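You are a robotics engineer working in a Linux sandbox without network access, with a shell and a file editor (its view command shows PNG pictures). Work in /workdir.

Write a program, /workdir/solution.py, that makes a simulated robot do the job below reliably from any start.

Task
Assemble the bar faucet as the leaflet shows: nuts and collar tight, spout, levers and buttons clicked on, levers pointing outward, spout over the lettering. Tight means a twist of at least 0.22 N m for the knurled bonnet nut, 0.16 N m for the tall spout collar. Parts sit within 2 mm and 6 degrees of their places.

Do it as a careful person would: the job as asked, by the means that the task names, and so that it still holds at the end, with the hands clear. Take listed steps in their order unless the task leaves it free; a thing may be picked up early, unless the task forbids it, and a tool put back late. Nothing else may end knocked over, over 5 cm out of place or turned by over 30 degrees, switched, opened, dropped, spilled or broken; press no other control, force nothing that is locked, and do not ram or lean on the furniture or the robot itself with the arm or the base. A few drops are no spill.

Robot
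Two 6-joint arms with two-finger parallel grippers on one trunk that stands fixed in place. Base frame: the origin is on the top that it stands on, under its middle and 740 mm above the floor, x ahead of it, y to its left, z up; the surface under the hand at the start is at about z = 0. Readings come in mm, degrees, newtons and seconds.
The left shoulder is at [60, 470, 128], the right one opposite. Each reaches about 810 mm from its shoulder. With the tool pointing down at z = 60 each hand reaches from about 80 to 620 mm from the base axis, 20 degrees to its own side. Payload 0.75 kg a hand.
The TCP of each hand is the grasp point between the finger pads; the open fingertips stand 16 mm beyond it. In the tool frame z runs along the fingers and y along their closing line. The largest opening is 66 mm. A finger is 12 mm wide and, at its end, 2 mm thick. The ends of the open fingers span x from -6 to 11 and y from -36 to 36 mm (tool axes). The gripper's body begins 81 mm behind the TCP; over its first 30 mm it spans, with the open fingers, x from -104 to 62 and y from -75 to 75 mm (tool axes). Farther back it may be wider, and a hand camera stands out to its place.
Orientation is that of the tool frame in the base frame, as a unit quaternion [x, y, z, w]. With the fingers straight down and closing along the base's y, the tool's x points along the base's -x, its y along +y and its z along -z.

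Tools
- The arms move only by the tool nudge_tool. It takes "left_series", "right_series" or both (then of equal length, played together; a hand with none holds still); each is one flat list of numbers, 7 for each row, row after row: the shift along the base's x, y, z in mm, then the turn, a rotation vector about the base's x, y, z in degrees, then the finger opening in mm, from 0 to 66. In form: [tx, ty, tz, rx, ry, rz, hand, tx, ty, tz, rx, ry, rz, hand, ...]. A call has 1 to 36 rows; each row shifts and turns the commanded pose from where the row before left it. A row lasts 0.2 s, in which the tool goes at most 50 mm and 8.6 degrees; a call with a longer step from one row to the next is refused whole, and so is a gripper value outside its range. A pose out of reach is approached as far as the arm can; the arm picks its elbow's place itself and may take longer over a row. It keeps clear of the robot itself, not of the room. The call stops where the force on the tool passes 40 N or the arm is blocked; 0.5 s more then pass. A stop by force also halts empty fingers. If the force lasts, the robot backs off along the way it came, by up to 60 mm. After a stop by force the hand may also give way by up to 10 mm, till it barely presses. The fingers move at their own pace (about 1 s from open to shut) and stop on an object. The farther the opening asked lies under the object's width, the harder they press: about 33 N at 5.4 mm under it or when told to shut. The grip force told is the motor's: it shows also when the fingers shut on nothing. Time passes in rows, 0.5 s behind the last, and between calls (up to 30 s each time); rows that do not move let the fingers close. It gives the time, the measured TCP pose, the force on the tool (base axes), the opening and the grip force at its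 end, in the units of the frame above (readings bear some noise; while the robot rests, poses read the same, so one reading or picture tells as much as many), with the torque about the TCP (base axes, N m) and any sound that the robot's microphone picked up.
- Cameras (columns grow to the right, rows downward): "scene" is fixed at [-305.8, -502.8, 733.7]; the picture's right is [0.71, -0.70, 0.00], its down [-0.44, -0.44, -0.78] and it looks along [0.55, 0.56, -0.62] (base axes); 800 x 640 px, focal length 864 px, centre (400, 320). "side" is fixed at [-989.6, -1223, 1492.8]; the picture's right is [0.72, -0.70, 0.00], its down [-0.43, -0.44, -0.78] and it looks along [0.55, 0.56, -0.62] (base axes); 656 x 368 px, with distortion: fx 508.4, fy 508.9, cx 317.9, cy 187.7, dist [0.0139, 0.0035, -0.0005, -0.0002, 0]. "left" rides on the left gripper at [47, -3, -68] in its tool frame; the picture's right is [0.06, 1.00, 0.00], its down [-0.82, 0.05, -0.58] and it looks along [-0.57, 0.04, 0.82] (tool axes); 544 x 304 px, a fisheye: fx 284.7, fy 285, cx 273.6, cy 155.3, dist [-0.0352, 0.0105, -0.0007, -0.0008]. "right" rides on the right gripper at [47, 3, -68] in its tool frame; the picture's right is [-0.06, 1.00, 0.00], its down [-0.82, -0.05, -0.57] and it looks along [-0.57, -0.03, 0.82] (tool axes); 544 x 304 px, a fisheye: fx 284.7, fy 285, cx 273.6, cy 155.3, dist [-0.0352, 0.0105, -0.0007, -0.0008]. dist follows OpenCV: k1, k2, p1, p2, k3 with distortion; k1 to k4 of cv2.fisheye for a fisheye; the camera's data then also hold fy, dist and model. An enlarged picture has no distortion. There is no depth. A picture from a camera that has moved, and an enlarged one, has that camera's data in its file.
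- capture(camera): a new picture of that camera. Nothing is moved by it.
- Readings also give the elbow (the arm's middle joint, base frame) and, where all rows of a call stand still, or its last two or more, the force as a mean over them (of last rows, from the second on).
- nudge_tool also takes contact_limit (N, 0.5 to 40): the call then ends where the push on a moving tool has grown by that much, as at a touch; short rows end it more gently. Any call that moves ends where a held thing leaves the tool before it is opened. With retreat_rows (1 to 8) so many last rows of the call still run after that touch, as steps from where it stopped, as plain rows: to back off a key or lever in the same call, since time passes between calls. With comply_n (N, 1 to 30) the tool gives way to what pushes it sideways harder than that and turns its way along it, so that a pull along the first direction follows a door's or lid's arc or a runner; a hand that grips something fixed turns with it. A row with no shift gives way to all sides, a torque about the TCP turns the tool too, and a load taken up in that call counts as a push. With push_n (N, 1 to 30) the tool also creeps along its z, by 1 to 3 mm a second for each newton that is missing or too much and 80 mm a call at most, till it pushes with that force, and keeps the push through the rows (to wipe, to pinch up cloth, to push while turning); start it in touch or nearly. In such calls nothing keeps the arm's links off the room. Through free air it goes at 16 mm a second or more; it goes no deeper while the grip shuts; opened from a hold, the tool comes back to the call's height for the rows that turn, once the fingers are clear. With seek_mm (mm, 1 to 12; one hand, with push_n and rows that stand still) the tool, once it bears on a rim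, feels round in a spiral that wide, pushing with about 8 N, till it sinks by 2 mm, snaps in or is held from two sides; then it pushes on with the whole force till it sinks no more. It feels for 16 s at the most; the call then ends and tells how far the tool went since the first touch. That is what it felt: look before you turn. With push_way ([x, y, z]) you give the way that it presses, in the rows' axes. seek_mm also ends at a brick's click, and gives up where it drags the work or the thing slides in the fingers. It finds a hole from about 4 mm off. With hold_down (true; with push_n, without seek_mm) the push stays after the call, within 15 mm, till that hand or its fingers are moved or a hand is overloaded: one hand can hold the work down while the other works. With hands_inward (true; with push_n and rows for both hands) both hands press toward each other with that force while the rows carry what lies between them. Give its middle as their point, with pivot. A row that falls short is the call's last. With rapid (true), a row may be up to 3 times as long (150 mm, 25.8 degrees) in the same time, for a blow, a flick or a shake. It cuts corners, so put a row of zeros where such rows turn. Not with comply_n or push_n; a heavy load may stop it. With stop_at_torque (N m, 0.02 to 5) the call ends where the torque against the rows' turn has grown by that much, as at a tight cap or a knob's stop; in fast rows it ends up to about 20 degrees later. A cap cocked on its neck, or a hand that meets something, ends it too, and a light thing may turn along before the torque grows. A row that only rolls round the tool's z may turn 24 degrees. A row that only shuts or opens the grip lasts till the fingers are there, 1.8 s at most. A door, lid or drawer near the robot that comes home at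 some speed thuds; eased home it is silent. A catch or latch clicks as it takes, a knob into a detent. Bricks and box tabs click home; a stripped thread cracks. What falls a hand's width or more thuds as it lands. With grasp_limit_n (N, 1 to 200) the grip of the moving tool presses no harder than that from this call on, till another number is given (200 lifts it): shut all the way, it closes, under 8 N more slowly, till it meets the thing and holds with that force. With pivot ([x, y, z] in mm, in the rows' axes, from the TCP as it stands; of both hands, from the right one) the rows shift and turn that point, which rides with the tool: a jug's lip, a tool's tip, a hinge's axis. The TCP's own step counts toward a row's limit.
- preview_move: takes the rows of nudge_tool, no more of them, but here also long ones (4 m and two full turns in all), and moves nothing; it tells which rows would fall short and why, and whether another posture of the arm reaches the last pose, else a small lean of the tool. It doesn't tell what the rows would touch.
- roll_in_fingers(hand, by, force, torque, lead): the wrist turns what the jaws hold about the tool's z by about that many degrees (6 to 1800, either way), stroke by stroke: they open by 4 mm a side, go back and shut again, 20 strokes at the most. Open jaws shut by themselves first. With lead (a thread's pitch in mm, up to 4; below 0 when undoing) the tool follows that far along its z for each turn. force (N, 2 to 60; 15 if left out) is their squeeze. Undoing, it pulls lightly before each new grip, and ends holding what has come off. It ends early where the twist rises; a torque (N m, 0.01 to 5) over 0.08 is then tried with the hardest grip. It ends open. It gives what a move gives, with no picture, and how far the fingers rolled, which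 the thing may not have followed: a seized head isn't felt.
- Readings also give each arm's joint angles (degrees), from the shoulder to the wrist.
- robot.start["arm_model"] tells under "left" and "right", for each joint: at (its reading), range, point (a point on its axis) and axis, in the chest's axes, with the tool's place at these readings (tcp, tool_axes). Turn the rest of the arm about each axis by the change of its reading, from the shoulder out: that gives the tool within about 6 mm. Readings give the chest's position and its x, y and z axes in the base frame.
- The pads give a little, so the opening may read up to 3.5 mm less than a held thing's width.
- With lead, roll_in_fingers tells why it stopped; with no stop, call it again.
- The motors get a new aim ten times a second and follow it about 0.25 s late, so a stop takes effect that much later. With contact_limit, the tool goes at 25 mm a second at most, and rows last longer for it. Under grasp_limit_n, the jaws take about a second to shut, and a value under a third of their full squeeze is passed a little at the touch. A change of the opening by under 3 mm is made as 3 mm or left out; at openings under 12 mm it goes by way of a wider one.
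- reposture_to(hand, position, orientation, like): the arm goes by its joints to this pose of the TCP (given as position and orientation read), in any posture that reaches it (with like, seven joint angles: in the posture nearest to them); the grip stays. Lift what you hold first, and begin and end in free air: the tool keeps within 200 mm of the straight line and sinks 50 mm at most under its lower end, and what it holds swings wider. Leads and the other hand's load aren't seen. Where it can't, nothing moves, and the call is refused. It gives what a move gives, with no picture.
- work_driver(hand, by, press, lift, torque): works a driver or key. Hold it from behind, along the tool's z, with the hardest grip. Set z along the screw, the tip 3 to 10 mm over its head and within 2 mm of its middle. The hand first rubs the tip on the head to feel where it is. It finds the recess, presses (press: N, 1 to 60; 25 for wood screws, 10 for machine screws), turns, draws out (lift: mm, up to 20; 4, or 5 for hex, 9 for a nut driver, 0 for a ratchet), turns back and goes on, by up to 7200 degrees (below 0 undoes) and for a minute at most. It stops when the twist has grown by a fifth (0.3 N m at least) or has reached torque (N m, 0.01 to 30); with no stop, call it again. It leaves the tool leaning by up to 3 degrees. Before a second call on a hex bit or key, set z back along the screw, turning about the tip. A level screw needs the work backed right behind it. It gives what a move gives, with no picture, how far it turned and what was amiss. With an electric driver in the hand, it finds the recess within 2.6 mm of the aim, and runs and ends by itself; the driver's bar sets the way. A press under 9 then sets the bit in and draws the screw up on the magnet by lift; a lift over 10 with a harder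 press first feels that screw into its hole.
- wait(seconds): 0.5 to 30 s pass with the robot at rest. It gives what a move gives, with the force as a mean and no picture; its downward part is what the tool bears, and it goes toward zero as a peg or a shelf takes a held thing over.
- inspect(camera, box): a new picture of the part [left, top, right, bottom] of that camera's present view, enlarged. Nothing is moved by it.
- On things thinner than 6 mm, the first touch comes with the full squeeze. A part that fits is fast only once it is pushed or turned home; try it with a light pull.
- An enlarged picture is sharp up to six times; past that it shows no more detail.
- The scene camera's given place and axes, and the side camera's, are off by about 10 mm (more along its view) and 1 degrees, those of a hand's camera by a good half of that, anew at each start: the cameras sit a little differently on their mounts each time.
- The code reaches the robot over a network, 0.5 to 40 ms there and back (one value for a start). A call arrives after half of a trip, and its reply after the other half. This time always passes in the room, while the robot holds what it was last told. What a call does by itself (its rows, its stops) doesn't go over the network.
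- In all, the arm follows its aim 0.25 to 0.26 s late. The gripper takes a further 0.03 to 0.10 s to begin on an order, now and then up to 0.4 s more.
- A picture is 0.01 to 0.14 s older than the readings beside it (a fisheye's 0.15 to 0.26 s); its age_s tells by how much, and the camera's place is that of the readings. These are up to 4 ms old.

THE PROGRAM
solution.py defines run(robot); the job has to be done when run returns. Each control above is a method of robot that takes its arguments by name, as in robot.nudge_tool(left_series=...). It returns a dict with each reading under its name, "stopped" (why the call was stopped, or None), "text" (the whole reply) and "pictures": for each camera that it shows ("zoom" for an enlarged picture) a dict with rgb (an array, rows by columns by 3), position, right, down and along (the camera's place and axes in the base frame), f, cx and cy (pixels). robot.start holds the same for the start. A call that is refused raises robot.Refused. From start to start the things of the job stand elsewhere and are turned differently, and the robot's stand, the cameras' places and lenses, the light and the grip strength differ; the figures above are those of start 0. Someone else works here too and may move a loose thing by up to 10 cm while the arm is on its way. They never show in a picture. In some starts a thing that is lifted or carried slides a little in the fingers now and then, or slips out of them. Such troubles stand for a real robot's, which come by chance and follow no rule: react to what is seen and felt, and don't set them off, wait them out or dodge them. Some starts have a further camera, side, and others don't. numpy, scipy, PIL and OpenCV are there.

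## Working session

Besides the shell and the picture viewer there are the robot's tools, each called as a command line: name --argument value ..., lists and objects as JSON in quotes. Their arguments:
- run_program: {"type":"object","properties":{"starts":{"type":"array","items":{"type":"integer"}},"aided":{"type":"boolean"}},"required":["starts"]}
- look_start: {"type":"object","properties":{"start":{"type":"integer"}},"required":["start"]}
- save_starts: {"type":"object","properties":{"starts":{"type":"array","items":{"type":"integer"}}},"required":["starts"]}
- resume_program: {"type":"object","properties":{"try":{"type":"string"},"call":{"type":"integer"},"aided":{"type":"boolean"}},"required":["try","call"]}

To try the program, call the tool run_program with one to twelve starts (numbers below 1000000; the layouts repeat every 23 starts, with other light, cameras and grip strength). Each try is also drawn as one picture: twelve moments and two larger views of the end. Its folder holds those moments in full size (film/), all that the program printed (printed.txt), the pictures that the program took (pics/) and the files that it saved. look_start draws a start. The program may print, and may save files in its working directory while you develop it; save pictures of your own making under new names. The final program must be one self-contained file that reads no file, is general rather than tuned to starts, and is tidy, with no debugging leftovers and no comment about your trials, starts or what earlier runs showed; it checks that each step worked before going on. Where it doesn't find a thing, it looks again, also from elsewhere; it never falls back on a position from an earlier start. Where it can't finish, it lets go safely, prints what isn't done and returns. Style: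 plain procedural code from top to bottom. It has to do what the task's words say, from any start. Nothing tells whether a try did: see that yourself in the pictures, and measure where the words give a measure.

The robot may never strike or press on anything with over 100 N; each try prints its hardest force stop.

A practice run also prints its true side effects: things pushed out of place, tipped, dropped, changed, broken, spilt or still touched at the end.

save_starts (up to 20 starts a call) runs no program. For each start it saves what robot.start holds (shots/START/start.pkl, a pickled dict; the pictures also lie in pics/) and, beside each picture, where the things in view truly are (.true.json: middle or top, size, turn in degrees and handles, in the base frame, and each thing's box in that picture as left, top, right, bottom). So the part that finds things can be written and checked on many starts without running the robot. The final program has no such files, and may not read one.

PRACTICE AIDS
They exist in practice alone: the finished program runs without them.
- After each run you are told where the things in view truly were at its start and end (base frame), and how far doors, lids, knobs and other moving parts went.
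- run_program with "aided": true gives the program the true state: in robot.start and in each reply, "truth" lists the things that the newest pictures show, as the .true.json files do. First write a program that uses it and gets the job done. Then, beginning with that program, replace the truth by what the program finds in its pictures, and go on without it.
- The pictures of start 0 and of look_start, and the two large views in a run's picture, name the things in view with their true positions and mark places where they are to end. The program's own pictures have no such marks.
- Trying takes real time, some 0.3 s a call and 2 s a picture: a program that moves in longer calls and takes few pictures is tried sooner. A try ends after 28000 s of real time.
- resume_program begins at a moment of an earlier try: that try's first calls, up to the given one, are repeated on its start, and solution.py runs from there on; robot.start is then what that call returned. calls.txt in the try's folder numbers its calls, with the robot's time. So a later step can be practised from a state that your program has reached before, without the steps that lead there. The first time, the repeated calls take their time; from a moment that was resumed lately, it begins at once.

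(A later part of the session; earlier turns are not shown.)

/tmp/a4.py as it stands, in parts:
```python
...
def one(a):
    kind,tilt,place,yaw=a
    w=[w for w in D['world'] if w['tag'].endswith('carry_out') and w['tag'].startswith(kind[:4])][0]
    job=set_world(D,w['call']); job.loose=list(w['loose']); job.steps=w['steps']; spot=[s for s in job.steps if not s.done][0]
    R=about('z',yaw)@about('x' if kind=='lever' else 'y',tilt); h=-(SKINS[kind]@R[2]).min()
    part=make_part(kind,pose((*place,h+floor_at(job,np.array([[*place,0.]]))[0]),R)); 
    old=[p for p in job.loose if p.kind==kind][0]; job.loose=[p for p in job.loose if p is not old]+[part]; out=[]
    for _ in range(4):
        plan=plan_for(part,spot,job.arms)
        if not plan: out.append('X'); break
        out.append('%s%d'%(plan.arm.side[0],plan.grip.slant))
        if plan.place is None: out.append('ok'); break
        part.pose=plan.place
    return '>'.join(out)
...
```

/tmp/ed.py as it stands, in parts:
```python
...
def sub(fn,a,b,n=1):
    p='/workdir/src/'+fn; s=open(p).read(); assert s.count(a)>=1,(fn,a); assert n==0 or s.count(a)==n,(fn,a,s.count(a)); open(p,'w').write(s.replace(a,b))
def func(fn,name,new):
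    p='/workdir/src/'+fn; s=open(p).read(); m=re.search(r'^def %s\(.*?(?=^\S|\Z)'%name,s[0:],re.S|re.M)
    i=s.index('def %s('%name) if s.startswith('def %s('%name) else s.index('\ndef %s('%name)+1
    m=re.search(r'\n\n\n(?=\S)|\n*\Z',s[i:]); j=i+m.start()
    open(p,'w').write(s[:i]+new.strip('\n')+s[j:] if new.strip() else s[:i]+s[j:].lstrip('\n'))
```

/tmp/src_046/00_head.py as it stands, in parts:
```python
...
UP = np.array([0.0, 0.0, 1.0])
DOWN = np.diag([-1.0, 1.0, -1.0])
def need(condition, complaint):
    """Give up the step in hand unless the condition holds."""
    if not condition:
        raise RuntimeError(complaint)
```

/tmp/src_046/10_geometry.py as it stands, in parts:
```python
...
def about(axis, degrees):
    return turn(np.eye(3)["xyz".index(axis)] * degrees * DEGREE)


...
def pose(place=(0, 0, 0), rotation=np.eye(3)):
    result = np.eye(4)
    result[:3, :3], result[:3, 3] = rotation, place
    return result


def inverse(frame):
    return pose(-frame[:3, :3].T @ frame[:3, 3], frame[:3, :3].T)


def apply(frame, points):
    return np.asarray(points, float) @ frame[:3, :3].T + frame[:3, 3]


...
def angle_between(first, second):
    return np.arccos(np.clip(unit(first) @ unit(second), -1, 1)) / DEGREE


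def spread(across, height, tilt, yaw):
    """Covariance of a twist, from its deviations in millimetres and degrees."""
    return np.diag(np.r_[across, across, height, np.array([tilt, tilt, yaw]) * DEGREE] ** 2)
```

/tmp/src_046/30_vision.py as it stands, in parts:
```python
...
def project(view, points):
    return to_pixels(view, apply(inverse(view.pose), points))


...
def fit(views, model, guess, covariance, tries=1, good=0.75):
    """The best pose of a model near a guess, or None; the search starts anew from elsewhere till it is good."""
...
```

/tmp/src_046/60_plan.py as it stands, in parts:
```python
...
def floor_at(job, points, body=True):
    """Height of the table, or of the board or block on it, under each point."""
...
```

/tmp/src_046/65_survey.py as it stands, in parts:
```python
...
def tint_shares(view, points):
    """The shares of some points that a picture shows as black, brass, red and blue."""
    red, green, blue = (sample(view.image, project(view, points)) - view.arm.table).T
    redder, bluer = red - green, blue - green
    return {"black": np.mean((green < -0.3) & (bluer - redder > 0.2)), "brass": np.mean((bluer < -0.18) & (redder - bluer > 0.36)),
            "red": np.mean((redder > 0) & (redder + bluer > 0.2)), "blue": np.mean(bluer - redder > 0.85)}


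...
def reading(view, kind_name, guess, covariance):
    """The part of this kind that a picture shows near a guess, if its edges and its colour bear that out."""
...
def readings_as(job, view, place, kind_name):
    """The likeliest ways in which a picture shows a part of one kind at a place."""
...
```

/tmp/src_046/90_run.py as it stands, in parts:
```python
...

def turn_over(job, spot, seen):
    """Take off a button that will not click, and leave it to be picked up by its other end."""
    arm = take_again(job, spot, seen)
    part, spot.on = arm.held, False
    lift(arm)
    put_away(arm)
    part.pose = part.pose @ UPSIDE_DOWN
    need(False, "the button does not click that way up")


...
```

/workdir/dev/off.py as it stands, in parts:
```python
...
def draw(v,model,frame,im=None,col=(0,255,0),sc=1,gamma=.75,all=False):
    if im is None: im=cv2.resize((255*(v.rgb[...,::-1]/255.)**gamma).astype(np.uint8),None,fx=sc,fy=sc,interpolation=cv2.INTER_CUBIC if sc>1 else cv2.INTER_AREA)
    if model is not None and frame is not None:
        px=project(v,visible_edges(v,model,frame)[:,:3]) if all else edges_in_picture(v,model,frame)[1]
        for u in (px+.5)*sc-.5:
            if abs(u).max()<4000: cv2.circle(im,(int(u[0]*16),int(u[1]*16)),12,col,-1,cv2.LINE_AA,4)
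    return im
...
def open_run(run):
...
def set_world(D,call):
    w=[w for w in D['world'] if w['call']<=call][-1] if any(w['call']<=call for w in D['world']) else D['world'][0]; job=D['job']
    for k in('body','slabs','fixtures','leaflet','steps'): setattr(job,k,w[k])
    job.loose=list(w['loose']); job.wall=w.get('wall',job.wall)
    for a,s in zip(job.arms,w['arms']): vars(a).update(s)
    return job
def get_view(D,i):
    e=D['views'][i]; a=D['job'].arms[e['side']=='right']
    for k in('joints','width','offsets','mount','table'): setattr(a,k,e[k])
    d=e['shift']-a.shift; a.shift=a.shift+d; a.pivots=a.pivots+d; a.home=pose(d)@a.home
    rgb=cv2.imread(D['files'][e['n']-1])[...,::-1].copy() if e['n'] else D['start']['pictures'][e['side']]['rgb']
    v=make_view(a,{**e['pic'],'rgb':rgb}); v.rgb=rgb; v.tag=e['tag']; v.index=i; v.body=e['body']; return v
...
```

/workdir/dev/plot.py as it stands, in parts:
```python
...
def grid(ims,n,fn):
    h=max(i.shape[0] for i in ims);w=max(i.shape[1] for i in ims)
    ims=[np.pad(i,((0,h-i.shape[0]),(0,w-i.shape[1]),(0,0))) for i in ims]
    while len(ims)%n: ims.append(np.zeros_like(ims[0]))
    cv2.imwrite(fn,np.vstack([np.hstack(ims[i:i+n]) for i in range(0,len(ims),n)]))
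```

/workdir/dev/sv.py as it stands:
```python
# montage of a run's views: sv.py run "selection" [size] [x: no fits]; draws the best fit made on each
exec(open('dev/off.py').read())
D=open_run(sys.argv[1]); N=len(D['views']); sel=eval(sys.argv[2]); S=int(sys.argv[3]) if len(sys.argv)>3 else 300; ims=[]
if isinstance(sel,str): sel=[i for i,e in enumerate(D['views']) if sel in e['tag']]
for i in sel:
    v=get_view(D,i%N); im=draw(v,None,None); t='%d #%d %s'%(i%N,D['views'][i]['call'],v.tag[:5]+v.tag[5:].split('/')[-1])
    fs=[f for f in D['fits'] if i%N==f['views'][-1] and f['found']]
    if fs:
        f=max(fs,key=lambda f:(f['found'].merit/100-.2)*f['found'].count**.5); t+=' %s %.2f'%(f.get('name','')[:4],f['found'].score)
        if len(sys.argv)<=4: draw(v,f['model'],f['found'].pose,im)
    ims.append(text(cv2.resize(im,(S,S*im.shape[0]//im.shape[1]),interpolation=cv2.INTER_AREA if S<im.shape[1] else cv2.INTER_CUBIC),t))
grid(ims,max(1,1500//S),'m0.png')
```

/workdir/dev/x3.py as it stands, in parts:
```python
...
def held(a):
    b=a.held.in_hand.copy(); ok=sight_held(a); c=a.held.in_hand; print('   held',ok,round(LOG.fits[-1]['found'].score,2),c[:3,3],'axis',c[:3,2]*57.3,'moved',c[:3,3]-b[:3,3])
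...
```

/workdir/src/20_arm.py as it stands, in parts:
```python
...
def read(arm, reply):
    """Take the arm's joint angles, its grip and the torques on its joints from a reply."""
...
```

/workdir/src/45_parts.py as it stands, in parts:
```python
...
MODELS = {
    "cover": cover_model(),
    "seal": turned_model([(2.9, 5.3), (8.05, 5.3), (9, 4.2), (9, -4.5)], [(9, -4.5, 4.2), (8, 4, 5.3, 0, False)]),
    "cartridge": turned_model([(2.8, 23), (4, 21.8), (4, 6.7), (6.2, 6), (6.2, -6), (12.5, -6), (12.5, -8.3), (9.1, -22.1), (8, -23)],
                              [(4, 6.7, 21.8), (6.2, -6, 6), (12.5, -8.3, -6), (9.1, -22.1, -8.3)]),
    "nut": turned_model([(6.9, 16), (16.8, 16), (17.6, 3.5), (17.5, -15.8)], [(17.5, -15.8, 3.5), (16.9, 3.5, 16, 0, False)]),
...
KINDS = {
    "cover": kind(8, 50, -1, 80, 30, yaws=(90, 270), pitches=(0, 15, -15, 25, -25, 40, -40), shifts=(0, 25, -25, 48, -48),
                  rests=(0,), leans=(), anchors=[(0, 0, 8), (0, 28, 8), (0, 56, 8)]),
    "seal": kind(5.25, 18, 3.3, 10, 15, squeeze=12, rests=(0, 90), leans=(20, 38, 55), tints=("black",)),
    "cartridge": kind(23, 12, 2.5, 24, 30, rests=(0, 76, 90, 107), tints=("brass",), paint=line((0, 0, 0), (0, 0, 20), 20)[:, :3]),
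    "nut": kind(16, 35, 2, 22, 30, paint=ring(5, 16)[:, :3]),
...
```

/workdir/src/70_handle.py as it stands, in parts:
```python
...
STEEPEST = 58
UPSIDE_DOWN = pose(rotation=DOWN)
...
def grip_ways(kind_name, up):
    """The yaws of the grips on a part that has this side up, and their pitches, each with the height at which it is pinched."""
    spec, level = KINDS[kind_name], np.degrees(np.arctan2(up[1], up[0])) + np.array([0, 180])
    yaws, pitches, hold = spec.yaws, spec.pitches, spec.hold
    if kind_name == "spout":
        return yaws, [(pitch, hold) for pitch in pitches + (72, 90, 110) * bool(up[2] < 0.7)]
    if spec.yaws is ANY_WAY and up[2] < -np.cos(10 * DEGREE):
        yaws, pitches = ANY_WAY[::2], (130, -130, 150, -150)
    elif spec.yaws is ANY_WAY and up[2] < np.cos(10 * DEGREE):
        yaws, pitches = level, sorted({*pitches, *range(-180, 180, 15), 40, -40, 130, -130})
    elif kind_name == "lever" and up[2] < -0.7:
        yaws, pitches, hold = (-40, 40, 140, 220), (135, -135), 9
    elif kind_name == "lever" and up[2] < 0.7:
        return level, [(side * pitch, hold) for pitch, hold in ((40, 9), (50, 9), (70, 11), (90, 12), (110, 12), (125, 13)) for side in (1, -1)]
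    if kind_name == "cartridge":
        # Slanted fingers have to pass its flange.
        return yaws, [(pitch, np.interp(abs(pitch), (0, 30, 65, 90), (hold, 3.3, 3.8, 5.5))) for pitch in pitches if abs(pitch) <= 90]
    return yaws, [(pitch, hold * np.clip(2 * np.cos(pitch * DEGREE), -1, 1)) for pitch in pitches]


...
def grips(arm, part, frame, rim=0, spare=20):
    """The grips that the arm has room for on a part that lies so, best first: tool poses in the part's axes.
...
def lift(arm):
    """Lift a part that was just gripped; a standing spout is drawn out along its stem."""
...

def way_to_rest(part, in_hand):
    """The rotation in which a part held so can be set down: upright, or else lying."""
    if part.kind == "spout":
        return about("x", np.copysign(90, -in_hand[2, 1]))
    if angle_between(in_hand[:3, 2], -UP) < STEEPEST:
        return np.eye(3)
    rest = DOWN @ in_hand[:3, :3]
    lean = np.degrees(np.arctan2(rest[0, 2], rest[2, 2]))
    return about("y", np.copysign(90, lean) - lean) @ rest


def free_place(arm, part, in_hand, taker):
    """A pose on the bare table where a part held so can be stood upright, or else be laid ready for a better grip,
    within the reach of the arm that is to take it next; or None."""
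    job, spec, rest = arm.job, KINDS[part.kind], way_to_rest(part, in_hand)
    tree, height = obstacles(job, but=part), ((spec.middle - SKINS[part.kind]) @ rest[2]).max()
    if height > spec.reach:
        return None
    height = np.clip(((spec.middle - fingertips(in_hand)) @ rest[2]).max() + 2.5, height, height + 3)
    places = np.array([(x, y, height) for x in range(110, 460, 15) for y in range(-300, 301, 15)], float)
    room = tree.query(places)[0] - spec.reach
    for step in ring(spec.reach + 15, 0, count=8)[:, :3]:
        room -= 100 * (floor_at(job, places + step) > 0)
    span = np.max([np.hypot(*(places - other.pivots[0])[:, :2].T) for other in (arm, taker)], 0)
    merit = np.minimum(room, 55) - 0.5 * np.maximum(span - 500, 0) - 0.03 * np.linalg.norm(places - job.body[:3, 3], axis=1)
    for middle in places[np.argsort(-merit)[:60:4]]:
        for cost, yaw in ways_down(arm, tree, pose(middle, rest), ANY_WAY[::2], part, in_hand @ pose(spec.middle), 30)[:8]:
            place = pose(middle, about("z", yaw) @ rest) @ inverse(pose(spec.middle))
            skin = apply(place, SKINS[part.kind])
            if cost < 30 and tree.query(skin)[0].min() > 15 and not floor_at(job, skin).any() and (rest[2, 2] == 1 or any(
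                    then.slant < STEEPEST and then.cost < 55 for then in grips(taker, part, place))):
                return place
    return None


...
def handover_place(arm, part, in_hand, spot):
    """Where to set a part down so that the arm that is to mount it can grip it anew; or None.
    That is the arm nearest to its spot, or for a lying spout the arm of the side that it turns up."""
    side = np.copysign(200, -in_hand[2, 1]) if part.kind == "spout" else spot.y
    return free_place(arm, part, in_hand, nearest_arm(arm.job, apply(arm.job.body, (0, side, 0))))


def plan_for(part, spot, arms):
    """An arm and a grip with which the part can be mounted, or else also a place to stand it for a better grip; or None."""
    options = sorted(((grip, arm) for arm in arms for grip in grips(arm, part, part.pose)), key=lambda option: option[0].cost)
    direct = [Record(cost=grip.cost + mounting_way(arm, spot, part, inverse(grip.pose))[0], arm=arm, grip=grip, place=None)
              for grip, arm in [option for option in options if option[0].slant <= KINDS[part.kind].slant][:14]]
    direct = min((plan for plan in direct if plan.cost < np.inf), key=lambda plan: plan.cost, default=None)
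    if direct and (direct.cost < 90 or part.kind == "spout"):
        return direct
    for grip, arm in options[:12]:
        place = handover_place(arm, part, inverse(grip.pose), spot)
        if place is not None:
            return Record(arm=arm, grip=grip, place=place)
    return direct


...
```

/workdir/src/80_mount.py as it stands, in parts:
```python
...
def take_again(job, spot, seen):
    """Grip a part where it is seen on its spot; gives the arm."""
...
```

```bash
cd /workdir && cat > /tmp/e5.py <<'E'
exec(open('dev/ed.py').read())
sub('70_handle.py','(130, -130, 150, -150)','(130, -130, 150, -150, 180)')
func('70_handle.py','way_to_rest','''
def way_to_rest(part, in_hand):
    """The rotation in which a part held so can be set down: on one of its ends, or else lying."""
    if part.kind == "spout":
        return about("x", np.copysign(90, -in_hand[2, 1]))
    slant = angle_between(in_hand[:3, 2], -UP)
    if slant < STEEPEST or slant > 160:
        return np.eye(3) if slant < STEEPEST else DOWN
    rest = DOWN @ in_hand[:3, :3]
    lean = np.degrees(np.arctan2(rest[0, 2], rest[2, 2]))
    return about("y", np.copysign(90, lean) - lean) @ rest


def can_be_righted(arm, part, frame):
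    """Whether a part that lies so is upright, or has an easy grip with which it can be turned a quarter turn toward that."""
    slant, cost = (STEEPEST, 55) if frame[2, 2] > -0.5 else (135, 140)
    return frame[2, 2] == 1 or any(grip.slant < slant and grip.cost < cost for grip in grips(arm, part, frame))
''')
sub('70_handle.py','''not floor_at(job, skin).any() and (rest[2, 2] == 1 or any(
                    then.slant < STEEPEST and then.cost < 55 for then in grips(taker, part, place))):
''','''not floor_at(job, skin).any() and can_be_righted(taker, part, place):
''')
sub('70_handle.py','''    for grip, arm in options[:12]:
        place = handover_place(arm, part, inverse(grip.pose), spot)
        if place is not None:
            return Record(arm=arm, grip=grip, place=place)
''','''    for rank, (grip, arm) in enumerate(options):
        if sum(better.slant == grip.slant for better, _ in options[:rank]) < 4:
            place = handover_place(arm, part, inverse(grip.pose), spot)
            if place is not None:
                return Record(arm=arm, grip=grip, place=place)
''')
func('90_run.py','turn_over','''
def turn_over(job, spot, seen):
    """Take off a button that will not click; from now on it counts as being upside down."""
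    arm = take_again(job, spot, seen)
    spot.on = False
    lift(arm)
    arm.held.in_hand = arm.held.in_hand @ UPSIDE_DOWN
    need(False, "the button does not click that way up")
''')
E
python /tmp/e5.py; sed -i "s/^cases=.*/cases=[('seal',90),('button',90),('button',180),('nut',180),('lever',90)]/; s/range(4):/range(5):/" /tmp/a4.py; time python /tmp/a4.py; ./lg 047_start332 1117 1300 | grep -v -E "sight_body|free_hand|fit |regain|recover" | cut -c1-150 | head -70
```

```text
2
('seal', 90) ['l105>r40>l0>ok', 'l40>l0>ok', 'l60>l40>l0>ok', 'r90>l40>l0>ok', 'l75>r40>l0>ok', 'X', 'l40>l0>ok', 'X']
('button', 90) ['r75>l40>l0>ok', 'l40>l0>ok', 'l60>r40>l0>ok', 'r40>l0>ok', 'l75>r40>l0>ok', 'l130>l40>l0>ok', 'l40>l0>ok', 'l40>l0>ok']
('button', 180) ['r130>l40>l0>ok', 'r130>l40>l0>ok', 'r130>l40>l0>ok', 'r130>l40>l0>ok', 'l130>l40>l0>ok', 'l130>l40>l0>ok', 'l130>l40>l0>ok', 'l130>l40>l0>ok']
('nut', 180) ['r150>l40>l0>ok', 'r150>l40>l0>ok', 'r150>l40>l0>ok', 'r150>l40>l0>ok', 'l150>l40>l0>ok', 'l150>l40>l0>ok', 'l150>l40>l0>ok', 'l150>l40>l0>ok']
('lever', 90) ['r40>l0>ok', 'r70>r40>l0>ok', 'l40>l0>ok', 'l70>r40>l0>ok', 'l50>l0>ok', 'l70>r40>l0>ok', 'l70>r40>l0>ok', 'l50>l0>ok']
#1117 v376 TROUBLE the button does not click that way up @ carry_out/turn_over
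#1121 v378 carry_out <button -1>
#1121 v378 -> plan_for None cpu 4.4
#1121 v378 examine right (blue button [185.4 -45.2 4.7] tilt 180 yaw 180 m4.0)
#1123 v379 -> identify at [185.4 -45.2] (blue button [184.9 -45.1 5.2] tilt 179 yaw -180 m2.4) cpu 1.2
#1126 v382 -> examine (blue button [184.9 -45.1 5.2] tilt 179 yaw -180 m2.4) cpu 3.6
#1126 v382 -> plan_for plan right cost -1 slant 130 place [185. -135. 8.] tilt 90 yaw -0 cpu 2.6
#1126 v382 take_hold right (blue button [184.9 -45.1 5.2] tilt 179 yaw -180 m2.4) grip [4.6 5.4 -13.7] sl130 open 36
#1135 v384 -> take_hold w 14.4 tq [-0.1 -1.6 0.5 -0. 0.2 -0. ]
#1137 v385 -> sight_held True [6.9 0.4 11.1] z [7.5 0. 6.6]
#1137 v385 set_down right [185. -135. 8.] tilt 90 yaw -0
#1140 v386 -> sight_held True [4.6 0.1 15.3] z [8. 0. 6.1]
#1147 v386 -> plan_for plan right cost -1 slant 60 place [170. -30. 8.] tilt 90 yaw 30 cpu 1.7
#1147 v386 examine right (blue button [184.7 -137. 8. ] tilt 90 yaw -0 m2.4)
#1149 v387 TROUBLE the button is no longer there @ carry_out/fetch/fetch/examine/examine/lose
#1153 v389 carry_out <button -1>
#1178 v408 survey 
#1212 v424 find_spout [] []
#1212 v424 -> find_spout [( spout [418.7 -312.9 53.7] tilt 4 yaw -0 minf)] boards [337.9 278.4 10. ] tilt 0 yaw 6 [333.4 -240.7 10. ] tilt 0 yaw -0 cp
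#1286 v481 -> survey 
 ( spout [418.7 -312.9 53.7] tilt 4 yaw -0 minf) cpu 41.1
#1286 v481 TROUBLE no button is to be seen @ carry_out/fetch/fetch/find
#1290 v483 carry_out <button -1>
#1290 v483 check <button -1> None
#1293 v485 -> check_part None
#1296 v487 -> check_part None
#1296 v487 TROUBLE the button is not on its spot @ carry_out
#1300 v489 carry_out <button -1>
real	1m12.340s
user	2m23.251s
sys	0m0.103s
```

```bash
cd /workdir && ./lg 047_start332 1300 1345 | grep -v -E "sight_body|free_hand|fit |regain|recover" | cut -c1-150 | head -30; python dev/sv.py 047_start332 "[384,385,386,389,390,391,392,393,489,490]" 300
```

```text
#1300 v489 carry_out <button -1>
#1315 v499 -> identify at [190. -128.] (blue button [184.7 -136.2 7.4] tilt 89 yaw -180 m1.9) cpu 1.0
#1315 v499 -> plan_for plan right cost -1 slant 40 place [185. -45. 4.7] tilt 0 yaw 30
#1315 v499 examine right (blue button [184.7 -136.2 7.4] tilt 89 yaw -180 m1.9)
#1317 v500 -> identify at [184.7 -136.2] (blue button [184.9 -136.6 7.9] tilt 87 yaw -179 m1.8) cpu 1.7
#1321 v504 -> examine (blue button [184.9 -136.6 7.9] tilt 87 yaw -179 m1.8) cpu 4.8
#1321 v504 -> plan_for plan right cost -1 slant 45 place [185. -45. 4.7] tilt 0 yaw 30
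#1321 v504 take_hold right (blue button [184.9 -136.6 7.9] tilt 87 yaw -179 m1.8) grip [0. 6.2 14.3] sl45 open 36
#1331 v506 -> take_hold w 14.4 tq [0. -2.9 -2.7 0. 0.3 -0. ]
#1333 v507 -> sight_held True [7.1 0.1 14.4] z [-7.3 -0.1 -6.9]
#1333 v507 set_down right [185. -45. 4.7] tilt 0 yaw 30
#1336 v508 -> sight_held True [7.3 0. 14.2] z [-7.2 0. -6.9]
#1344 v508 -> plan_for plan right cost 15 slant 0 place False cpu 3.1
#1344 v508 examine right (blue button [185.3 -44.7 4.7] tilt 0 yaw 30 m1.8)
```

View /workdir/m0.png

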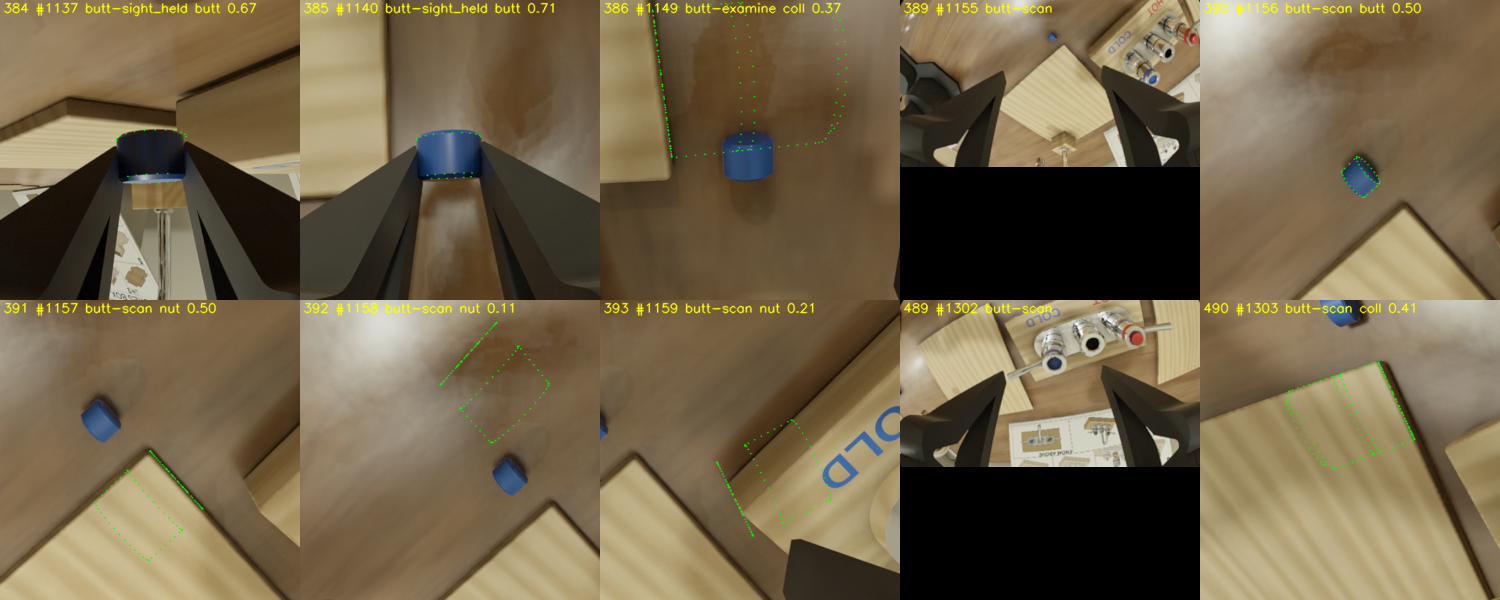

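```bash
cd /workdir && cat src/65_survey.py
```

```text
# ---------------------------------------------------------------- surveying the table

BOARD_TOP = 10.0
BOARD_HALF = np.array([125.0, 110.0])
LEAFLET_HALF = np.array([20.0, 210.0])
LEAFLET_LEAN = 0.47
# The block that holds the spout: its place on the board, its half width and its top.
HOLDER = np.array([85.0, 70.0])
HOLDER_HALF = np.array([22.0, 22.0])
HOLDER_TOP = 54.0
HOLDER_TO_WALL = 942.0
BASE_PLATE_HALF = np.array([98.0, 41.0])
# Radius, first and last bearing of a sweep, and the hand's yaw against the bearing.
SWEEPS = [(360, 10, -80, -90), (400, -2, -90, 90), (320, 4, -86, -60)]
# The merit above which a reading of a part is not doubted.
SURE = 2.2
POST = make_model([ring(55, 60)], [post(55, 0, 120)])
ARM_BASE = make_model([ring(75, 90), ring(96, 12, count=100)], [post(75, 20, 90)])


def sweep_poses(arm, variant):
    """Tool poses along an arc around the arm's base from which its camera sees all that the arm can reach."""
    radius, first, last, yaw = SWEEPS[variant % len(SWEEPS)]
    return [pose((*(arm.pivots[0] + radius * about("z", bearing)[:, 0])[:2], 255), about("z", bearing + yaw * arm.outward) @ DOWN)
            for bearing in np.linspace(first, last, 8) * arm.outward]


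def mosaic(views, height):
    """The pictures laid out on one level plane, as colours relative to the table's."""
    total, weights = 0, 1e-3
    for view in views:
        image, seen = top_view(view, height)
        weight = (seen * np.exp(-((CELLS - view.pose[:2, 3]) ** 2).sum(2) / 170 ** 2))[..., None]
        total, weights = total + weight * (image - view.arm.table), weights + weight
    return total / weights


def rectangle(half, step=6.0):
    corners = np.c_[half * [[1, 1], [-1, 1], [-1, -1], [1, -1], [1, 1]], np.zeros(5)]
    return np.vstack([line(first, second, int(np.linalg.norm(second - first) / step)) for first, second in zip(corners, corners[1:])])


def table_colour(views):
    colours = []
    for view in views:
        image, seen = top_view(view, 0)
        colours.append(image[seen & (np.linalg.norm(CELLS - view.pose[:2, 3], axis=2) < 220)])
    colours = np.vstack(colours)
    return np.median(colours[colours[:, 1] < np.percentile(colours[:, 1], 60)], 0)


def map_furnishings(job, views):
    """Find the leaflet and the two boards; gives the boards."""
    image = mosaic(views, 0)
    stand = best_rectangle(np.clip(image[..., 2] - image[..., 0], 0, 0.3) * (image[..., 2] > 0.2), LEAFLET_HALF, 14, range(-30, 31))
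    job.leaflet = stand @ pose((-LEAFLET_HALF[0], 0, 0))
    lightness = np.clip(mosaic(views, BOARD_TOP)[..., 1], 0, 0.35) * on_open_table(job, np.insert(CELLS, 2, 0, 2))
    boards = []
    for side in (1, -1):
        guess = best_rectangle(lightness * (side * (CELLS[..., 1] - job.body[1, 3]) > 100), BOARD_HALF, 12, range(-90, 90, 2))
        guess = raised(guess, BOARD_TOP)
        found = refine(views, make_model([rectangle(BOARD_HALF)]), guess, guess, spread(2, 0.01, 0.01, 1))
        if found and found.score > 0.25:
            boards.append(Record(pose=found.pose, half=BOARD_HALF))
    sheet = [(LEAFLET_LEAN * z, y, z) for y in range(-214, 215, 8) for z in range(0, 275, 8)]
    feet = [pose(arm.pivots[0] * [1, 1, 0]) for arm in job.arms]
    job.fixtures = [apply(job.leaflet, sheet), surface(POST, pose())] + [surface(ARM_BASE, frame) for frame in feet]
    job.slabs = boards + [Record(pose=raised(frame, BOARD_TOP) @ pose(rotation=about("z", yaw)), half=BASE_PLATE_HALF)
                          for frame in feet for yaw in range(0, 180, 45)]
    return boards


def on_open_table(job, places):
    """Which places are clear of the leaflet, the post, the arms' bases and the table's ends."""
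    depth, side = np.moveaxis(apply(inverse(job.leaflet), places)[..., :2], -1, 0)
    result = ((depth < -3) | (abs(side) > 215)) & (np.hypot(places[..., 0], places[..., 1]) > 65)
    result &= abs(places[..., 1]) < 550
    for arm in job.arms:
        result &= np.linalg.norm(places[..., :2] - arm.pivots[0][:2], axis=-1) > 100
    return result


def find_spout(job, views, boards):
    """Look for the spout in its holder, which stands near a corner of one of the boards."""
    for yaw in (0, 40, -40, 80, -80, 120, -120, 180):
        fits = []
        for board, corner in product(boards, product((1, -1), repeat=2)):
            holder = board.pose @ pose((*HOLDER * corner, HOLDER_TOP - BOARD_TOP))
            guess = pose(holder[:3, 3], about("z", yaw))
            near = sorted(views, key=lambda view: len(edges_in_picture(view, MODELS["spout"], guess)[0]))[-3:]
            found = fit(near, MODELS["spout"], guess, spread(2.5, 1, 3, 12))
            if found and found.count > 100:
                fits.append((found.score, found.pose, holder))
        score, frame, holder = max(fits, key=lambda found: found[0], default=(0, None, None))
        if score > 0.25:
            job.slabs.append(Record(pose=holder, half=HOLDER_HALF))
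            job.loose.append(make_part("spout", frame, merit=np.inf))
            job.wall = np.clip(holder[1, 3] + HOLDER_TO_WALL, NEAREST_WALL, SIDE_LIMIT)
            return


def busy_places(job, view):
    """Places where a picture shows edges in all directions that nothing known accounts for, busiest first."""
    known = apply(inverse(view.pose), obstacles(job).data)
    known = known[known[:, 2] > 30]
    mask = cv2.dilate(view.mask, np.ones((5, 5)))
    for pixel, distance in zip(to_pixels(view, known), np.linalg.norm(known, axis=1)):
        cv2.circle(mask, (int(pixel[0]), int(pixel[1])), int(5 * view.focal[0] / distance), 255, -1)
    image, seen = top_view(Record(**{**vars(view), "mask": mask}), 18)
    seen = cv2.erode(np.uint8(seen & (np.linalg.norm(CELLS - view.pose[:2, 3], axis=2) < 0.8 * view.pose[2, 3])), np.ones((3, 3)))
    across, down = (cv2.Sobel(image, -1, order, 1 - order) * seen[..., None] for order in (1, 0))
    strength = np.sqrt((across ** 2 + down ** 2).sum(2))
    weight = np.clip(strength - 0.35, 0, 0.8) / (strength ** 2 + 1e-6)
    first, second, mixed = (cv2.GaussianBlur((one * other).sum(2) * weight, (0, 0), 4)
                            for one, other in ((across, across), (down, down), (across, down)))
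    busy = (first + second) / 2 - np.hypot((first - second) / 2, mixed)
    peaks = (busy == cv2.dilate(busy, np.ones((15, 15)))) & (busy > 0.1)
    places = np.insert(CELLS[peaks][np.argsort(-busy[peaks])], 2, 18, 1)
    return places[on_open_table(job, places)]


def tint_shares(view, points):
    """The shares of some points that a picture shows as black, brass, red and blue."""
    red, green, blue = (sample(view.image, project(view, points)) - view.arm.table).T
    redder, bluer = red - green, blue - green
    return {"black": np.mean((green < -0.3) & (bluer - redder > 0.2)), "brass": np.mean((bluer < -0.18) & (redder - bluer > 0.36)),
            "red": np.mean((redder > 0) & (redder + bluer > 0.2)), "blue": np.mean(bluer - redder > 0.85)}


def downhill(job, place, reach):
    """The way in which the floor steps down around a place; zero where it is level."""
    ways = ring(1, 0, count=24)[:, :3]
    heights = floor_at(job, place + ways * reach)
    return unit((heights.mean() - heights) @ ways)


def settled(job, kind_name, frame, eye):
    """The pose, moved along the line of sight until the part rests on the floor."""
    for _ in range(2):
        points = apply(frame, SKINS[kind_name])
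        sight = frame[:3, 3] - eye
        frame = pose(sight / sight[2] * (floor_at(job, points) - points[:, 2]).max()) @ frame
    return frame


def resting_ways(job, kind_name, place):
    """The rotations in which a part may have come to rest: on one of its faces, or leaning on a step."""
    spec = KINDS[kind_name]
    slope = np.cross(UP, downhill(job, place, spec.reach + 6))
    leans = [(0, rest) for rest in spec.rests] + [(lean, spec.rests[0]) for lean in spec.leans if slope.any()]
    return [turn(slope * lean * DEGREE) @ about("z", yaw) @ about("y", spec.droop * bool(rest % 180)) @ about("x", rest)
            for lean, rest in leans for yaw in (range(0, 360, spec.fineness) if rest % 180 or spec.yaws is not ANY_WAY else [0])]


def slide_into_place(view, kind_name, frame, reach):
    """Slide a part's outline over the picture; gives how well it matches at best, and the pose for that."""
    points, pixels, normals, _ = edges_in_picture(view, MODELS[kind_name], frame)
    if len(points) < 25:
        return -np.inf, frame
    some = np.linspace(0, len(points) - 1, 50).astype(int)
    scale = project(view, frame[:3, 3] + np.eye(3)[:2]) - project(view, frame[:3, 3])
    shifts = np.mgrid[-reach:reach:1.3, -reach:reach:1.3].reshape(2, -1).T
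    nearness = closeness(view, np.float32(pixels[some]) + np.float32(shifts @ scale)[:, None], normals[some], abs(scale).max())
    return (nearness.max() - 0.3) * len(points) ** 0.5, pose((*shifts[nearness.argmax()], 0)) @ frame


def on_level_ground(job, part):
    return not downhill(job, middle_of(part), KINDS[part.kind].reach + 4).any()


def toppled(kind_name, frame):
    return abs(angle_between(frame[:3, 2], UP) - KINDS[kind_name].rests[0]) > 60


def reading(view, kind_name, guess, covariance):
    """The part of this kind that a picture shows near a guess, if its edges and its colour bear that out."""
    spec, found = KINDS[kind_name], fit([view], MODELS[kind_name], guess, covariance)
    if found is None:
        return None
    shares = tint_shares(view, apply(found.pose, spec.paint))
    tint = max(spec.tints or ("brass", "red", "blue"), key=shares.get)
    if (shares[tint] > spec.painted) != bool(spec.tints):
        return None
    merit = evidence(view, MODELS[kind_name], found.pose) - 0.5 * (180 in spec.rests and toppled(kind_name, found.pose))
    return make_part(kind_name, found.pose, tint if len(spec.tints) > 1 else None, merit)


def readings_as(job, view, place, kind_name):
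    """The likeliest ways in which a picture shows a part of one kind at a place."""
    spec, eye = KINDS[kind_name], view.pose[:3, 3]
    around = tint_shares(view, place + np.insert(np.mgrid[-24:25:2, -24:25:2].reshape(2, -1).T, 2, 0, 1))
    if spec.tints and max(around[tint] for tint in spec.tints) < 0.012:
        return []
    guesses = [slide_into_place(view, kind_name, settled(job, kind_name, pose(place, rotation) @ pose(-np.array(anchor)), eye), 17)
               for rotation in resting_ways(job, kind_name, place) for anchor in spec.anchors]
    guesses.sort(key=lambda guess: -guess[0])
    readings = []
    for merit, guess in guesses[:3] + [guess for guess in guesses[3:] if not toppled(kind_name, guess[1])][:1]:
        part = make_part(kind_name, settled(job, kind_name, guess, eye))
        if merit > 0.5:
            doubt = spread(1.5, 1, 1 if abs(guess[2, 2]) > 0.99 else 3, 5) if on_level_ground(job, part) else spread(2, 4, 7, 5)
            readings.append(reading(view, kind_name, part.pose, doubt))
    return readings


def identify(job, view, place, expected=None):
    """The part that a picture shows at a place, or None. The spout is looked for only when it is missing."""
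    names = [name for name in KINDS if name != "spout" or not any(part.kind == name for part in job.loose)]
    readings = [found for name in names for found in readings_as(job, view, place, name)]
    again = expected and reading(view, expected.kind, expected.pose, spread(3, 1.5, 2, 4))
    best = max(filter(None, [again, *readings]), key=lambda found: found.merit, default=None)
    return best if best and best.merit > (1.4 if again and best.kind == again.kind else 1.7) else None


def forget(job, part):
    job.loose = [other for other in job.loose if other is not part]


def lose(job, part, complaint):
    """Strike off a part that is not where it was thought to be, so that it is looked for around there."""
    forget(job, part)
    job.lost_at = middle_of(part)
    need(False, complaint)


def note(job, part):
    """Add a part to the loose ones, unless a surer reading already fills its place."""
    skin = cKDTree(apply(part.pose, SKINS[part.kind]))
    rivals = [other for other in job.loose if np.percentile(skin.query(apply(other.pose, SKINS[other.kind]))[0], 25) < 4]
    if all(other.merit < part.merit for other in rivals):
        for other in rivals:
            forget(job, other)
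        job.loose.append(part)


def scan(arm):
    """Look more closely at whatever in the camera's view is not yet known, and note the parts among it."""
    job, view, tried = arm.job, look(arm), []
    for _ in range(12):
        places = [place for place in busy_places(job, view) if all(np.linalg.norm(place - other) > 16 for other in tried)]
        if not places:
            break
        tried.append(places[0])
        part = identify(job, look(arm, places[0], 60), places[0])
        if part:
            note(job, part)


def survey(job):
    """Go over the whole table twice: for the boards, the leaflet and the spout, and then for the other parts."""
    views = []
    for arm in job.arms:
        make_way_for(arm)
        arm.opening = WIDE_OPEN
        for goal in sweep_poses(arm, job.surveys):
            travel(arm, goal)
            views.append(look(arm))
        arm.table = table_colour([view for view in views if view.arm is arm])
    job.loose = []
    find_spout(job, views, map_furnishings(job, views))
    for arm in job.arms[::-1]:
        make_way_for(arm)
        for goal in sweep_poses(arm, job.surveys)[::-1]:
            travel(arm, goal)
            scan(arm)
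    job.surveys += 1


def alike(things, like):
    return [thing for thing in things if (thing.kind, thing.colour) == (like.kind, like.colour)]


def candidates(job, spot):
    """The loose parts that would do for a spot, the surest and nearest first."""
    side = apply(job.body, (0, 4 * spot.y, 0))
    return sorted(alike(job.loose, spot), key=lambda part: (part.merit < SURE, np.linalg.norm(middle_of(part) - side)))


def wanted(job, like):
    """How many parts of this kind and colour are still to be mounted."""
    return sum(not spot.on for spot in alike(job.steps, like))


def weed(job):
    """Drop the doubtful readings of parts that the kit does not hold that many of."""
    for part in sorted(job.loose, key=lambda part: part.merit):
        if part.merit < SURE + 0.3 and len(alike(job.loose, part)) > wanted(job, part):
            forget(job, part)


def look_around(job, place, yaw):
    arm = nearest_arm(job, place)
    make_way_for(arm)
    arm.opening = WIDE_OPEN
    travel(arm, viewpoint(arm, place * [1, 1, 0] + 36 * UP, 255, yaw))
    scan(arm)


def find(job, spot):
    """The parts for a spot; a missing one is looked for around where it was lost, then all over the table."""
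    lost_at, job.lost_at = job.lost_at, None
    for yaw in RANDOM.uniform(-45, 45) + np.array([0, 120, -120, 60, -60]):
        if lost_at is not None and sum(part.merit > SURE for part in candidates(job, spot)) < wanted(job, spot):
            look_around(job, lost_at, yaw)
    if not candidates(job, spot):
        survey(job)
    weed(job)
    # A part that was brought to its spot and is nowhere else may be there after all.
    spot.on = spot.seat is not None and not candidates(job, spot)
    need(candidates(job, spot), f"no {spot.kind} is to be seen")
    return candidates(job, spot)
```

```bash
cd /workdir && sed -n '/^def evidence/,/^$/p' src/30_vision.py; sed -n '/^def fit(/,/^$/p' src/30_vision.py; cat > /tmp/a8.py <<'E'
exec(open('dev/off.py').read())
D=open_run('047_start332'); job=set_world(D,1147); true=pose((184.8,-136.5,8),about('y',90)); ims=[]
for i in range(386,505):
    v=get_view(D,i); px=project(v,true[:3,3][None])[0]; h,w=v.rgb.shape[:2]
    if h!=w or not(0.15*w<px[0]<.85*w and .15*h<px[1]<.85*h) or 'body' in v.tag: continue
    r=reading(v,'button',true,spread(3,1.5,2,4)); f=fit([v],MODELS['button'],true,spread(3,1.5,2,4))
    rs=[x for x in readings_as(job,v,true[:3,3]+[0,0,10],'button') if x]
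    print(i,v.tag[-12:],f and (round(f.score,2),f.count),r and round(r.merit,2),[round(x.merit,2) for x in rs],{k:round(s,2) for k,s in tint_shares(v,apply(true,KINDS['button'].paint)).items() if s})
    if f and len(ims)<6:
        im=draw(v,MODELS['button'],f.pose); x,y=px.astype(int); r=h//6; ims.append(cv2.resize(im[max(y-r,0):y+r,max(x-r,0):x+r],(250,250),interpolation=cv2.INTER_CUBIC))
grid(ims,6,'m0.png')
E
python /tmp/a8.py
```

```text
def evidence(view, model, frame):
    """How clearly a picture shows a model's edges, their weakest direction most; those that fall on each other count once."""
    _, pixels, normals, slopes = edges_in_picture(view, model, frame)
    if len(pixels) < 12:
        return 0.0
    offsets, weights = edge_peaks(view, pixels, normals, 3)
    hits = (weights / (1 + (offsets / 1.5) ** 2) ** 2).max(1)
    near = 1.5 * np.linalg.norm(slopes[:, :3], axis=1).max()
    shares = 1 / np.exp(-((pixels[:, None] - pixels) ** 2).sum(2) / near ** 2).sum(1)
    shown = np.linalg.solve((normals.T * shares) @ normals + 0.1 * np.eye(2), (normals.T * shares * hits) @ normals)
    return (np.sort(np.linalg.eigvals(shown).real) @ [0.7, 0.3] - 0.2) * shares.sum() ** 0.5
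def fit(views, model, guess, covariance, tries=1, good=0.75):
    """The best pose of a model near a guess, or None; the search starts anew from elsewhere till it is good."""
    best = None
    for twist in np.vstack([np.zeros(6), scatter(1.5 * covariance, tries - 1)]):
        frames = search(views[-1], model, twisted(guess, twist), covariance)
        fits = [refine(views, model, frame, guess, covariance) for frame in frames]
        best = max(filter(None, [best, *fits]), key=lambda found: found.merit, default=None)
        if best and best.score > good:
            break
    return best

386 etch/examine (np.float64(0.29), 39) 0.23 [np.float64(1.26), np.float64(1.31), np.float64(1.08), np.float64(0.27)] {'black': np.float64(1.0), 'blue': np.float64(1.0)}
390 -1:find/scan (np.float64(0.25), 40) 0.46 [np.float64(1.13), np.float64(1.17), np.float64(0.45)] {'black': np.float64(0.29), 'blue': np.float64(0.89)}
391 -1:find/scan (np.float64(0.25), 40) 0.29 [np.float64(1.2), np.float64(1.23), np.float64(0.1)] {'black': np.float64(0.25), 'blue': np.float64(0.89)}
392 -1:find/scan (np.float64(0.25), 40) 0.29 [np.float64(1.19), np.float64(1.19), np.float64(0.21)] {'black': np.float64(0.36), 'blue': np.float64(0.89)}
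395 -1:find/scan (np.float64(0.21), 42) 0.33 [np.float64(1.07), np.float64(1.06), np.float64(0.51)] {'black': np.float64(1.0), 'blue': np.float64(1.0)}
397 -1:find/scan (np.float64(0.27), 42) 0.4 [np.float64(1.21), np.float64(1.2), np.float64(0.46)] {'black': np.float64(1.0), 'blue': np.float64(1.0)}
399 -1:find/scan (np.float64(0.26), 40) 0.12 [np.float64(1.4), np.float64(1.38), np.float64(0.88), np.float64(0.23)] {'black': np.float64(0.18), 'blue': np.float64(0.93)}
401 -1:find/scan (np.float64(0.22), 40) 0.1 [np.float64(1.26), np.float64(1.0), np.float64(1.1), np.float64(0.07)] {'black': np.float64(0.29), 'blue': np.float64(1.0)}
406 -1:find/scan (np.float64(0.38), 42) 0.47 [np.float64(1.65), np.float64(1.66), np.float64(0.65)] {'black': np.float64(0.32), 'blue': np.float64(0.82)}
407 -1:find/scan (np.float64(0.43), 42) 0.66 [np.float64(1.77), np.float64(1.77), np.float64(0.79)] {'black': np.float64(0.32), 'blue': np.float64(0.82)}
425 :survey/scan (np.float64(0.26), 40) 0.59 [np.float64(1.65), np.float64(1.63), np.float64(0.12)] {'black': np.float64(0.25), 'blue': np.float64(0.75)}
426 :survey/scan (np.float64(0.26), 40) 0.26 [np.float64(1.68), np.float64(1.62), np.float64(1.59), np.float64(0.23)] {'black': np.float64(0.25), 'blue': np.float64(0.75)}
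428 :survey/scan (np.float64(0.26), 40) 0.23 [np.float64(1.59), np.float64(1.62), np.float64(0.39)] {'black': np.float64(0.29), 'blue': np.float64(0.86)}
429 :survey/scan (np.float64(0.27), 40) 0.25 [np.float64(1.59), np.float64(1.55), np.float64(0.52)] {'black': np.float64(0.29), 'blue': np.float64(0.82)}
433 :survey/scan (np.float64(0.27), 43) 0.33 [np.float64(1.42), np.float64(1.44), np.float64(0.43)] {'black': np.float64(0.21), 'blue': np.float64(0.89)}
460 :survey/scan (np.float64(0.25), 40) 0.3 [np.float64(1.65), np.float64(1.59), np.float64(1.59), np.float64(0.3)] {'black': np.float64(0.46), 'blue': np.float64(1.0)}
461 :survey/scan (np.float64(0.24), 40) 0.25 [np.float64(1.58), np.float64(1.59), np.float64(1.52), np.float64(0.27)] {'black': np.float64(0.46), 'blue': np.float64(1.0)}
492 -1:find/scan (np.float64(0.28), 40) 0.48 [np.float64(1.29), np.float64(1.29), np.float64(0.49), np.float64(0.02)] {'black': np.float64(0.25), 'blue': np.float64(0.61)}
494 -1:find/scan (np.float64(0.29), 40) 0.39 [np.float64(1.87), np.float64(1.87), np.float64(0.62)] {'black': np.float64(0.36), 'blue': np.float64(0.75)}
498 -1:find/scan (np.float64(0.19), 40) 0.14 [np.float64(1.9), np.float64(1.9), np.float64(1.71), np.float64(0.22)] {'black': np.float64(0.46), 'blue': np.float64(0.68)}
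499 etch/examine (np.float64(0.27), 40) -0.24 [np.float64(1.79), np.float64(1.85), np.float64(0.13)] {'black': np.float64(1.0), 'blue': np.float64(0.71)}
501 examine/scan (np.float64(0.31), 40) 0.04 [np.float64(1.98), np.float64(1.98), np.float64(0.39)] {'black': np.float64(1.0), 'blue': np.float64(0.75)}
502 examine/scan (np.float64(0.38), 40) 0.4 [np.float64(1.97), np.float64(1.97), np.float64(0.61)] {'black': np.float64(1.0), 'blue': np.float64(0.75)}
504 d/sight_part (np.float64(0.29), 41) 0.26 [np.float64(1.4), np.float64(1.4), np.float64(1.42), np.float64(0.06)] {'black': np.float64(0.25), 'blue': np.float64(0.14)}
```

View /workdir/m0.png

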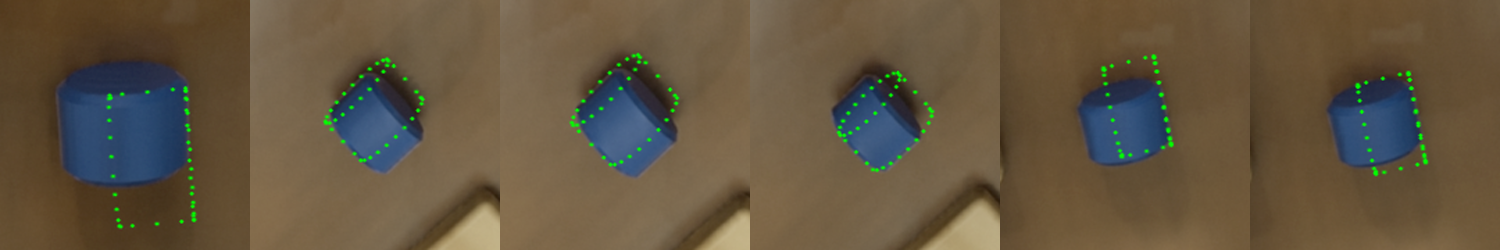

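```bash
cd /workdir && grep -h -E "identify at.*(seal|button).*tilt (8|9)[0-9]" runs/047_*/log.txt | sed 's/  */ /g' | cut -c1-130; ./lg 047_start331 400 450 | grep -v -E "sight_body|free_hand|fit |regain|recover" | cut -c1-150 | head -24; ./lg 047_start331 1140 1185 | grep -v -E "sight_body|free_hand|fit |regain|recover" | cut -c1-150 | head -24
```

```text
#436 v208 -> identify at [120. 46.] ( seal [124.6 45. 8.4] tilt 92 yaw 30 m2.1) cpu 0.5
#456 v220 -> identify at [124.6 45. ] ( seal [124.8 44.6 8.1] tilt 93 yaw 30 m1.6) cpu 0.9
#1169 v426 -> identify at [134. 52.] (red button [138.5 48.9 7.6] tilt 87 yaw -149 m2.0) cpu 0.8
#1188 v438 -> identify at [138.5 48.9] (red button [138.5 48.3 7.6] tilt 87 yaw -150 m2.2) cpu 1.5
#1352 v485 -> identify at [186.1 87.2] (red button [185.7 87.7 7.2] tilt 88 yaw -180 m2.1) cpu 1.3
#348 v167 -> identify at [111.2 -90.9] ( seal [113.9 -92.9 8.6] tilt 90 yaw 150 m1.6) cpu 0.6
#1016 v349 -> identify at [185.7 -88.8] (blue button [185.9 -88.4 8.5] tilt 87 yaw -159 m1.5) cpu 0.9
#1315 v499 -> identify at [ 190. -128.] (blue button [ 184.7 -136.2 7.4] tilt 89 yaw -180 m1.9) cpu 1.0
#1317 v500 -> identify at [ 184.7 -136.2] (blue button [ 184.9 -136.6 7.9] tilt 87 yaw -179 m1.8) cpu 1.7
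#1458 v542 -> identify at [ 184. -134.9] (blue button [ 183.4 -134.7 7.8] tilt 88 yaw -180 m1.7) cpu 1.7
#1077 v427 -> identify at [200.9 57.9] (red button [202.6 58.9 6.9] tilt 87 yaw 179 m1.9) cpu 1.4
#1425 v538 -> identify at [185.6 27.9] (red button [187.7 27.8 7. ] tilt 88 yaw 150 m1.9) cpu 1.4
#402 v199 -> examine ( seal [199.5 15.1 4.4] tilt 180 yaw 120 m2.5) cpu 3.9
#402 v199 -> plan_for plan left cost -1 slant 130 place [125. 45. 9.] tilt 90 yaw -150 cpu 1.8
#402 v199 take_hold left ( seal [199.5 15.1 4.4] tilt 180 yaw 120 m2.5) grip [6.6 -2.6 -14.3] sl130 open 38
#412 v201 -> take_hold w 16.9 tq [0.3 -1.7 -0.8 0.1 0.4 0.1]
#414 v202 -> sight_held True [3.2 0.1 16.1] z [7.7 -0.1 6.4]
#414 v202 set_down left [125. 45. 9.] tilt 90 yaw -150
#417 v203 -> sight_held True [3.3 0. 16. ] z [7.7 -0.1 6.4]
#424 v203 -> plan_for plan right cost -1 slant 40 place [200. 0. 4.5] tilt 0 yaw 150
#424 v203 examine right ( seal [124.4 44.1 9. ] tilt 90 yaw -150 m2.5)
#428 v204 TROUBLE the seal is no longer there @ carry_out/fetch/fetch/examine/examine/lose
#432 v206 carry_out <seal -1>
#436 v208 -> identify at [120. 46.] ( seal [124.6 45. 8.4] tilt 92 yaw 30 m2.1)
#1141 v420 -> sight_held True [6. 0.1 9.7] z [7.5 0.1 6.6]
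#1141 v420 set_down right [140. 45. 8.] tilt 90 yaw 30
#1144 v421 -> sight_held True [6.2 0.1 9.2] z [7.5 0. 6.6]
#1159 v421 -> plan_for plan left cost -1 slant 40 place [200. 0. 4.7] tilt 0 yaw -90
#1159 v421 examine left (red button [140.3 46.3 8. ] tilt 90 yaw 30 m1.9)
#1162 v422 TROUBLE the button is no longer there @ carry_out/fetch/fetch/examine/examine/lose
#1166 v424 carry_out <button 1>
#1169 v426 -> identify at [134. 52.] (red button [138.5 48.9 7.6] tilt 87 yaw -149 m2.0)
```

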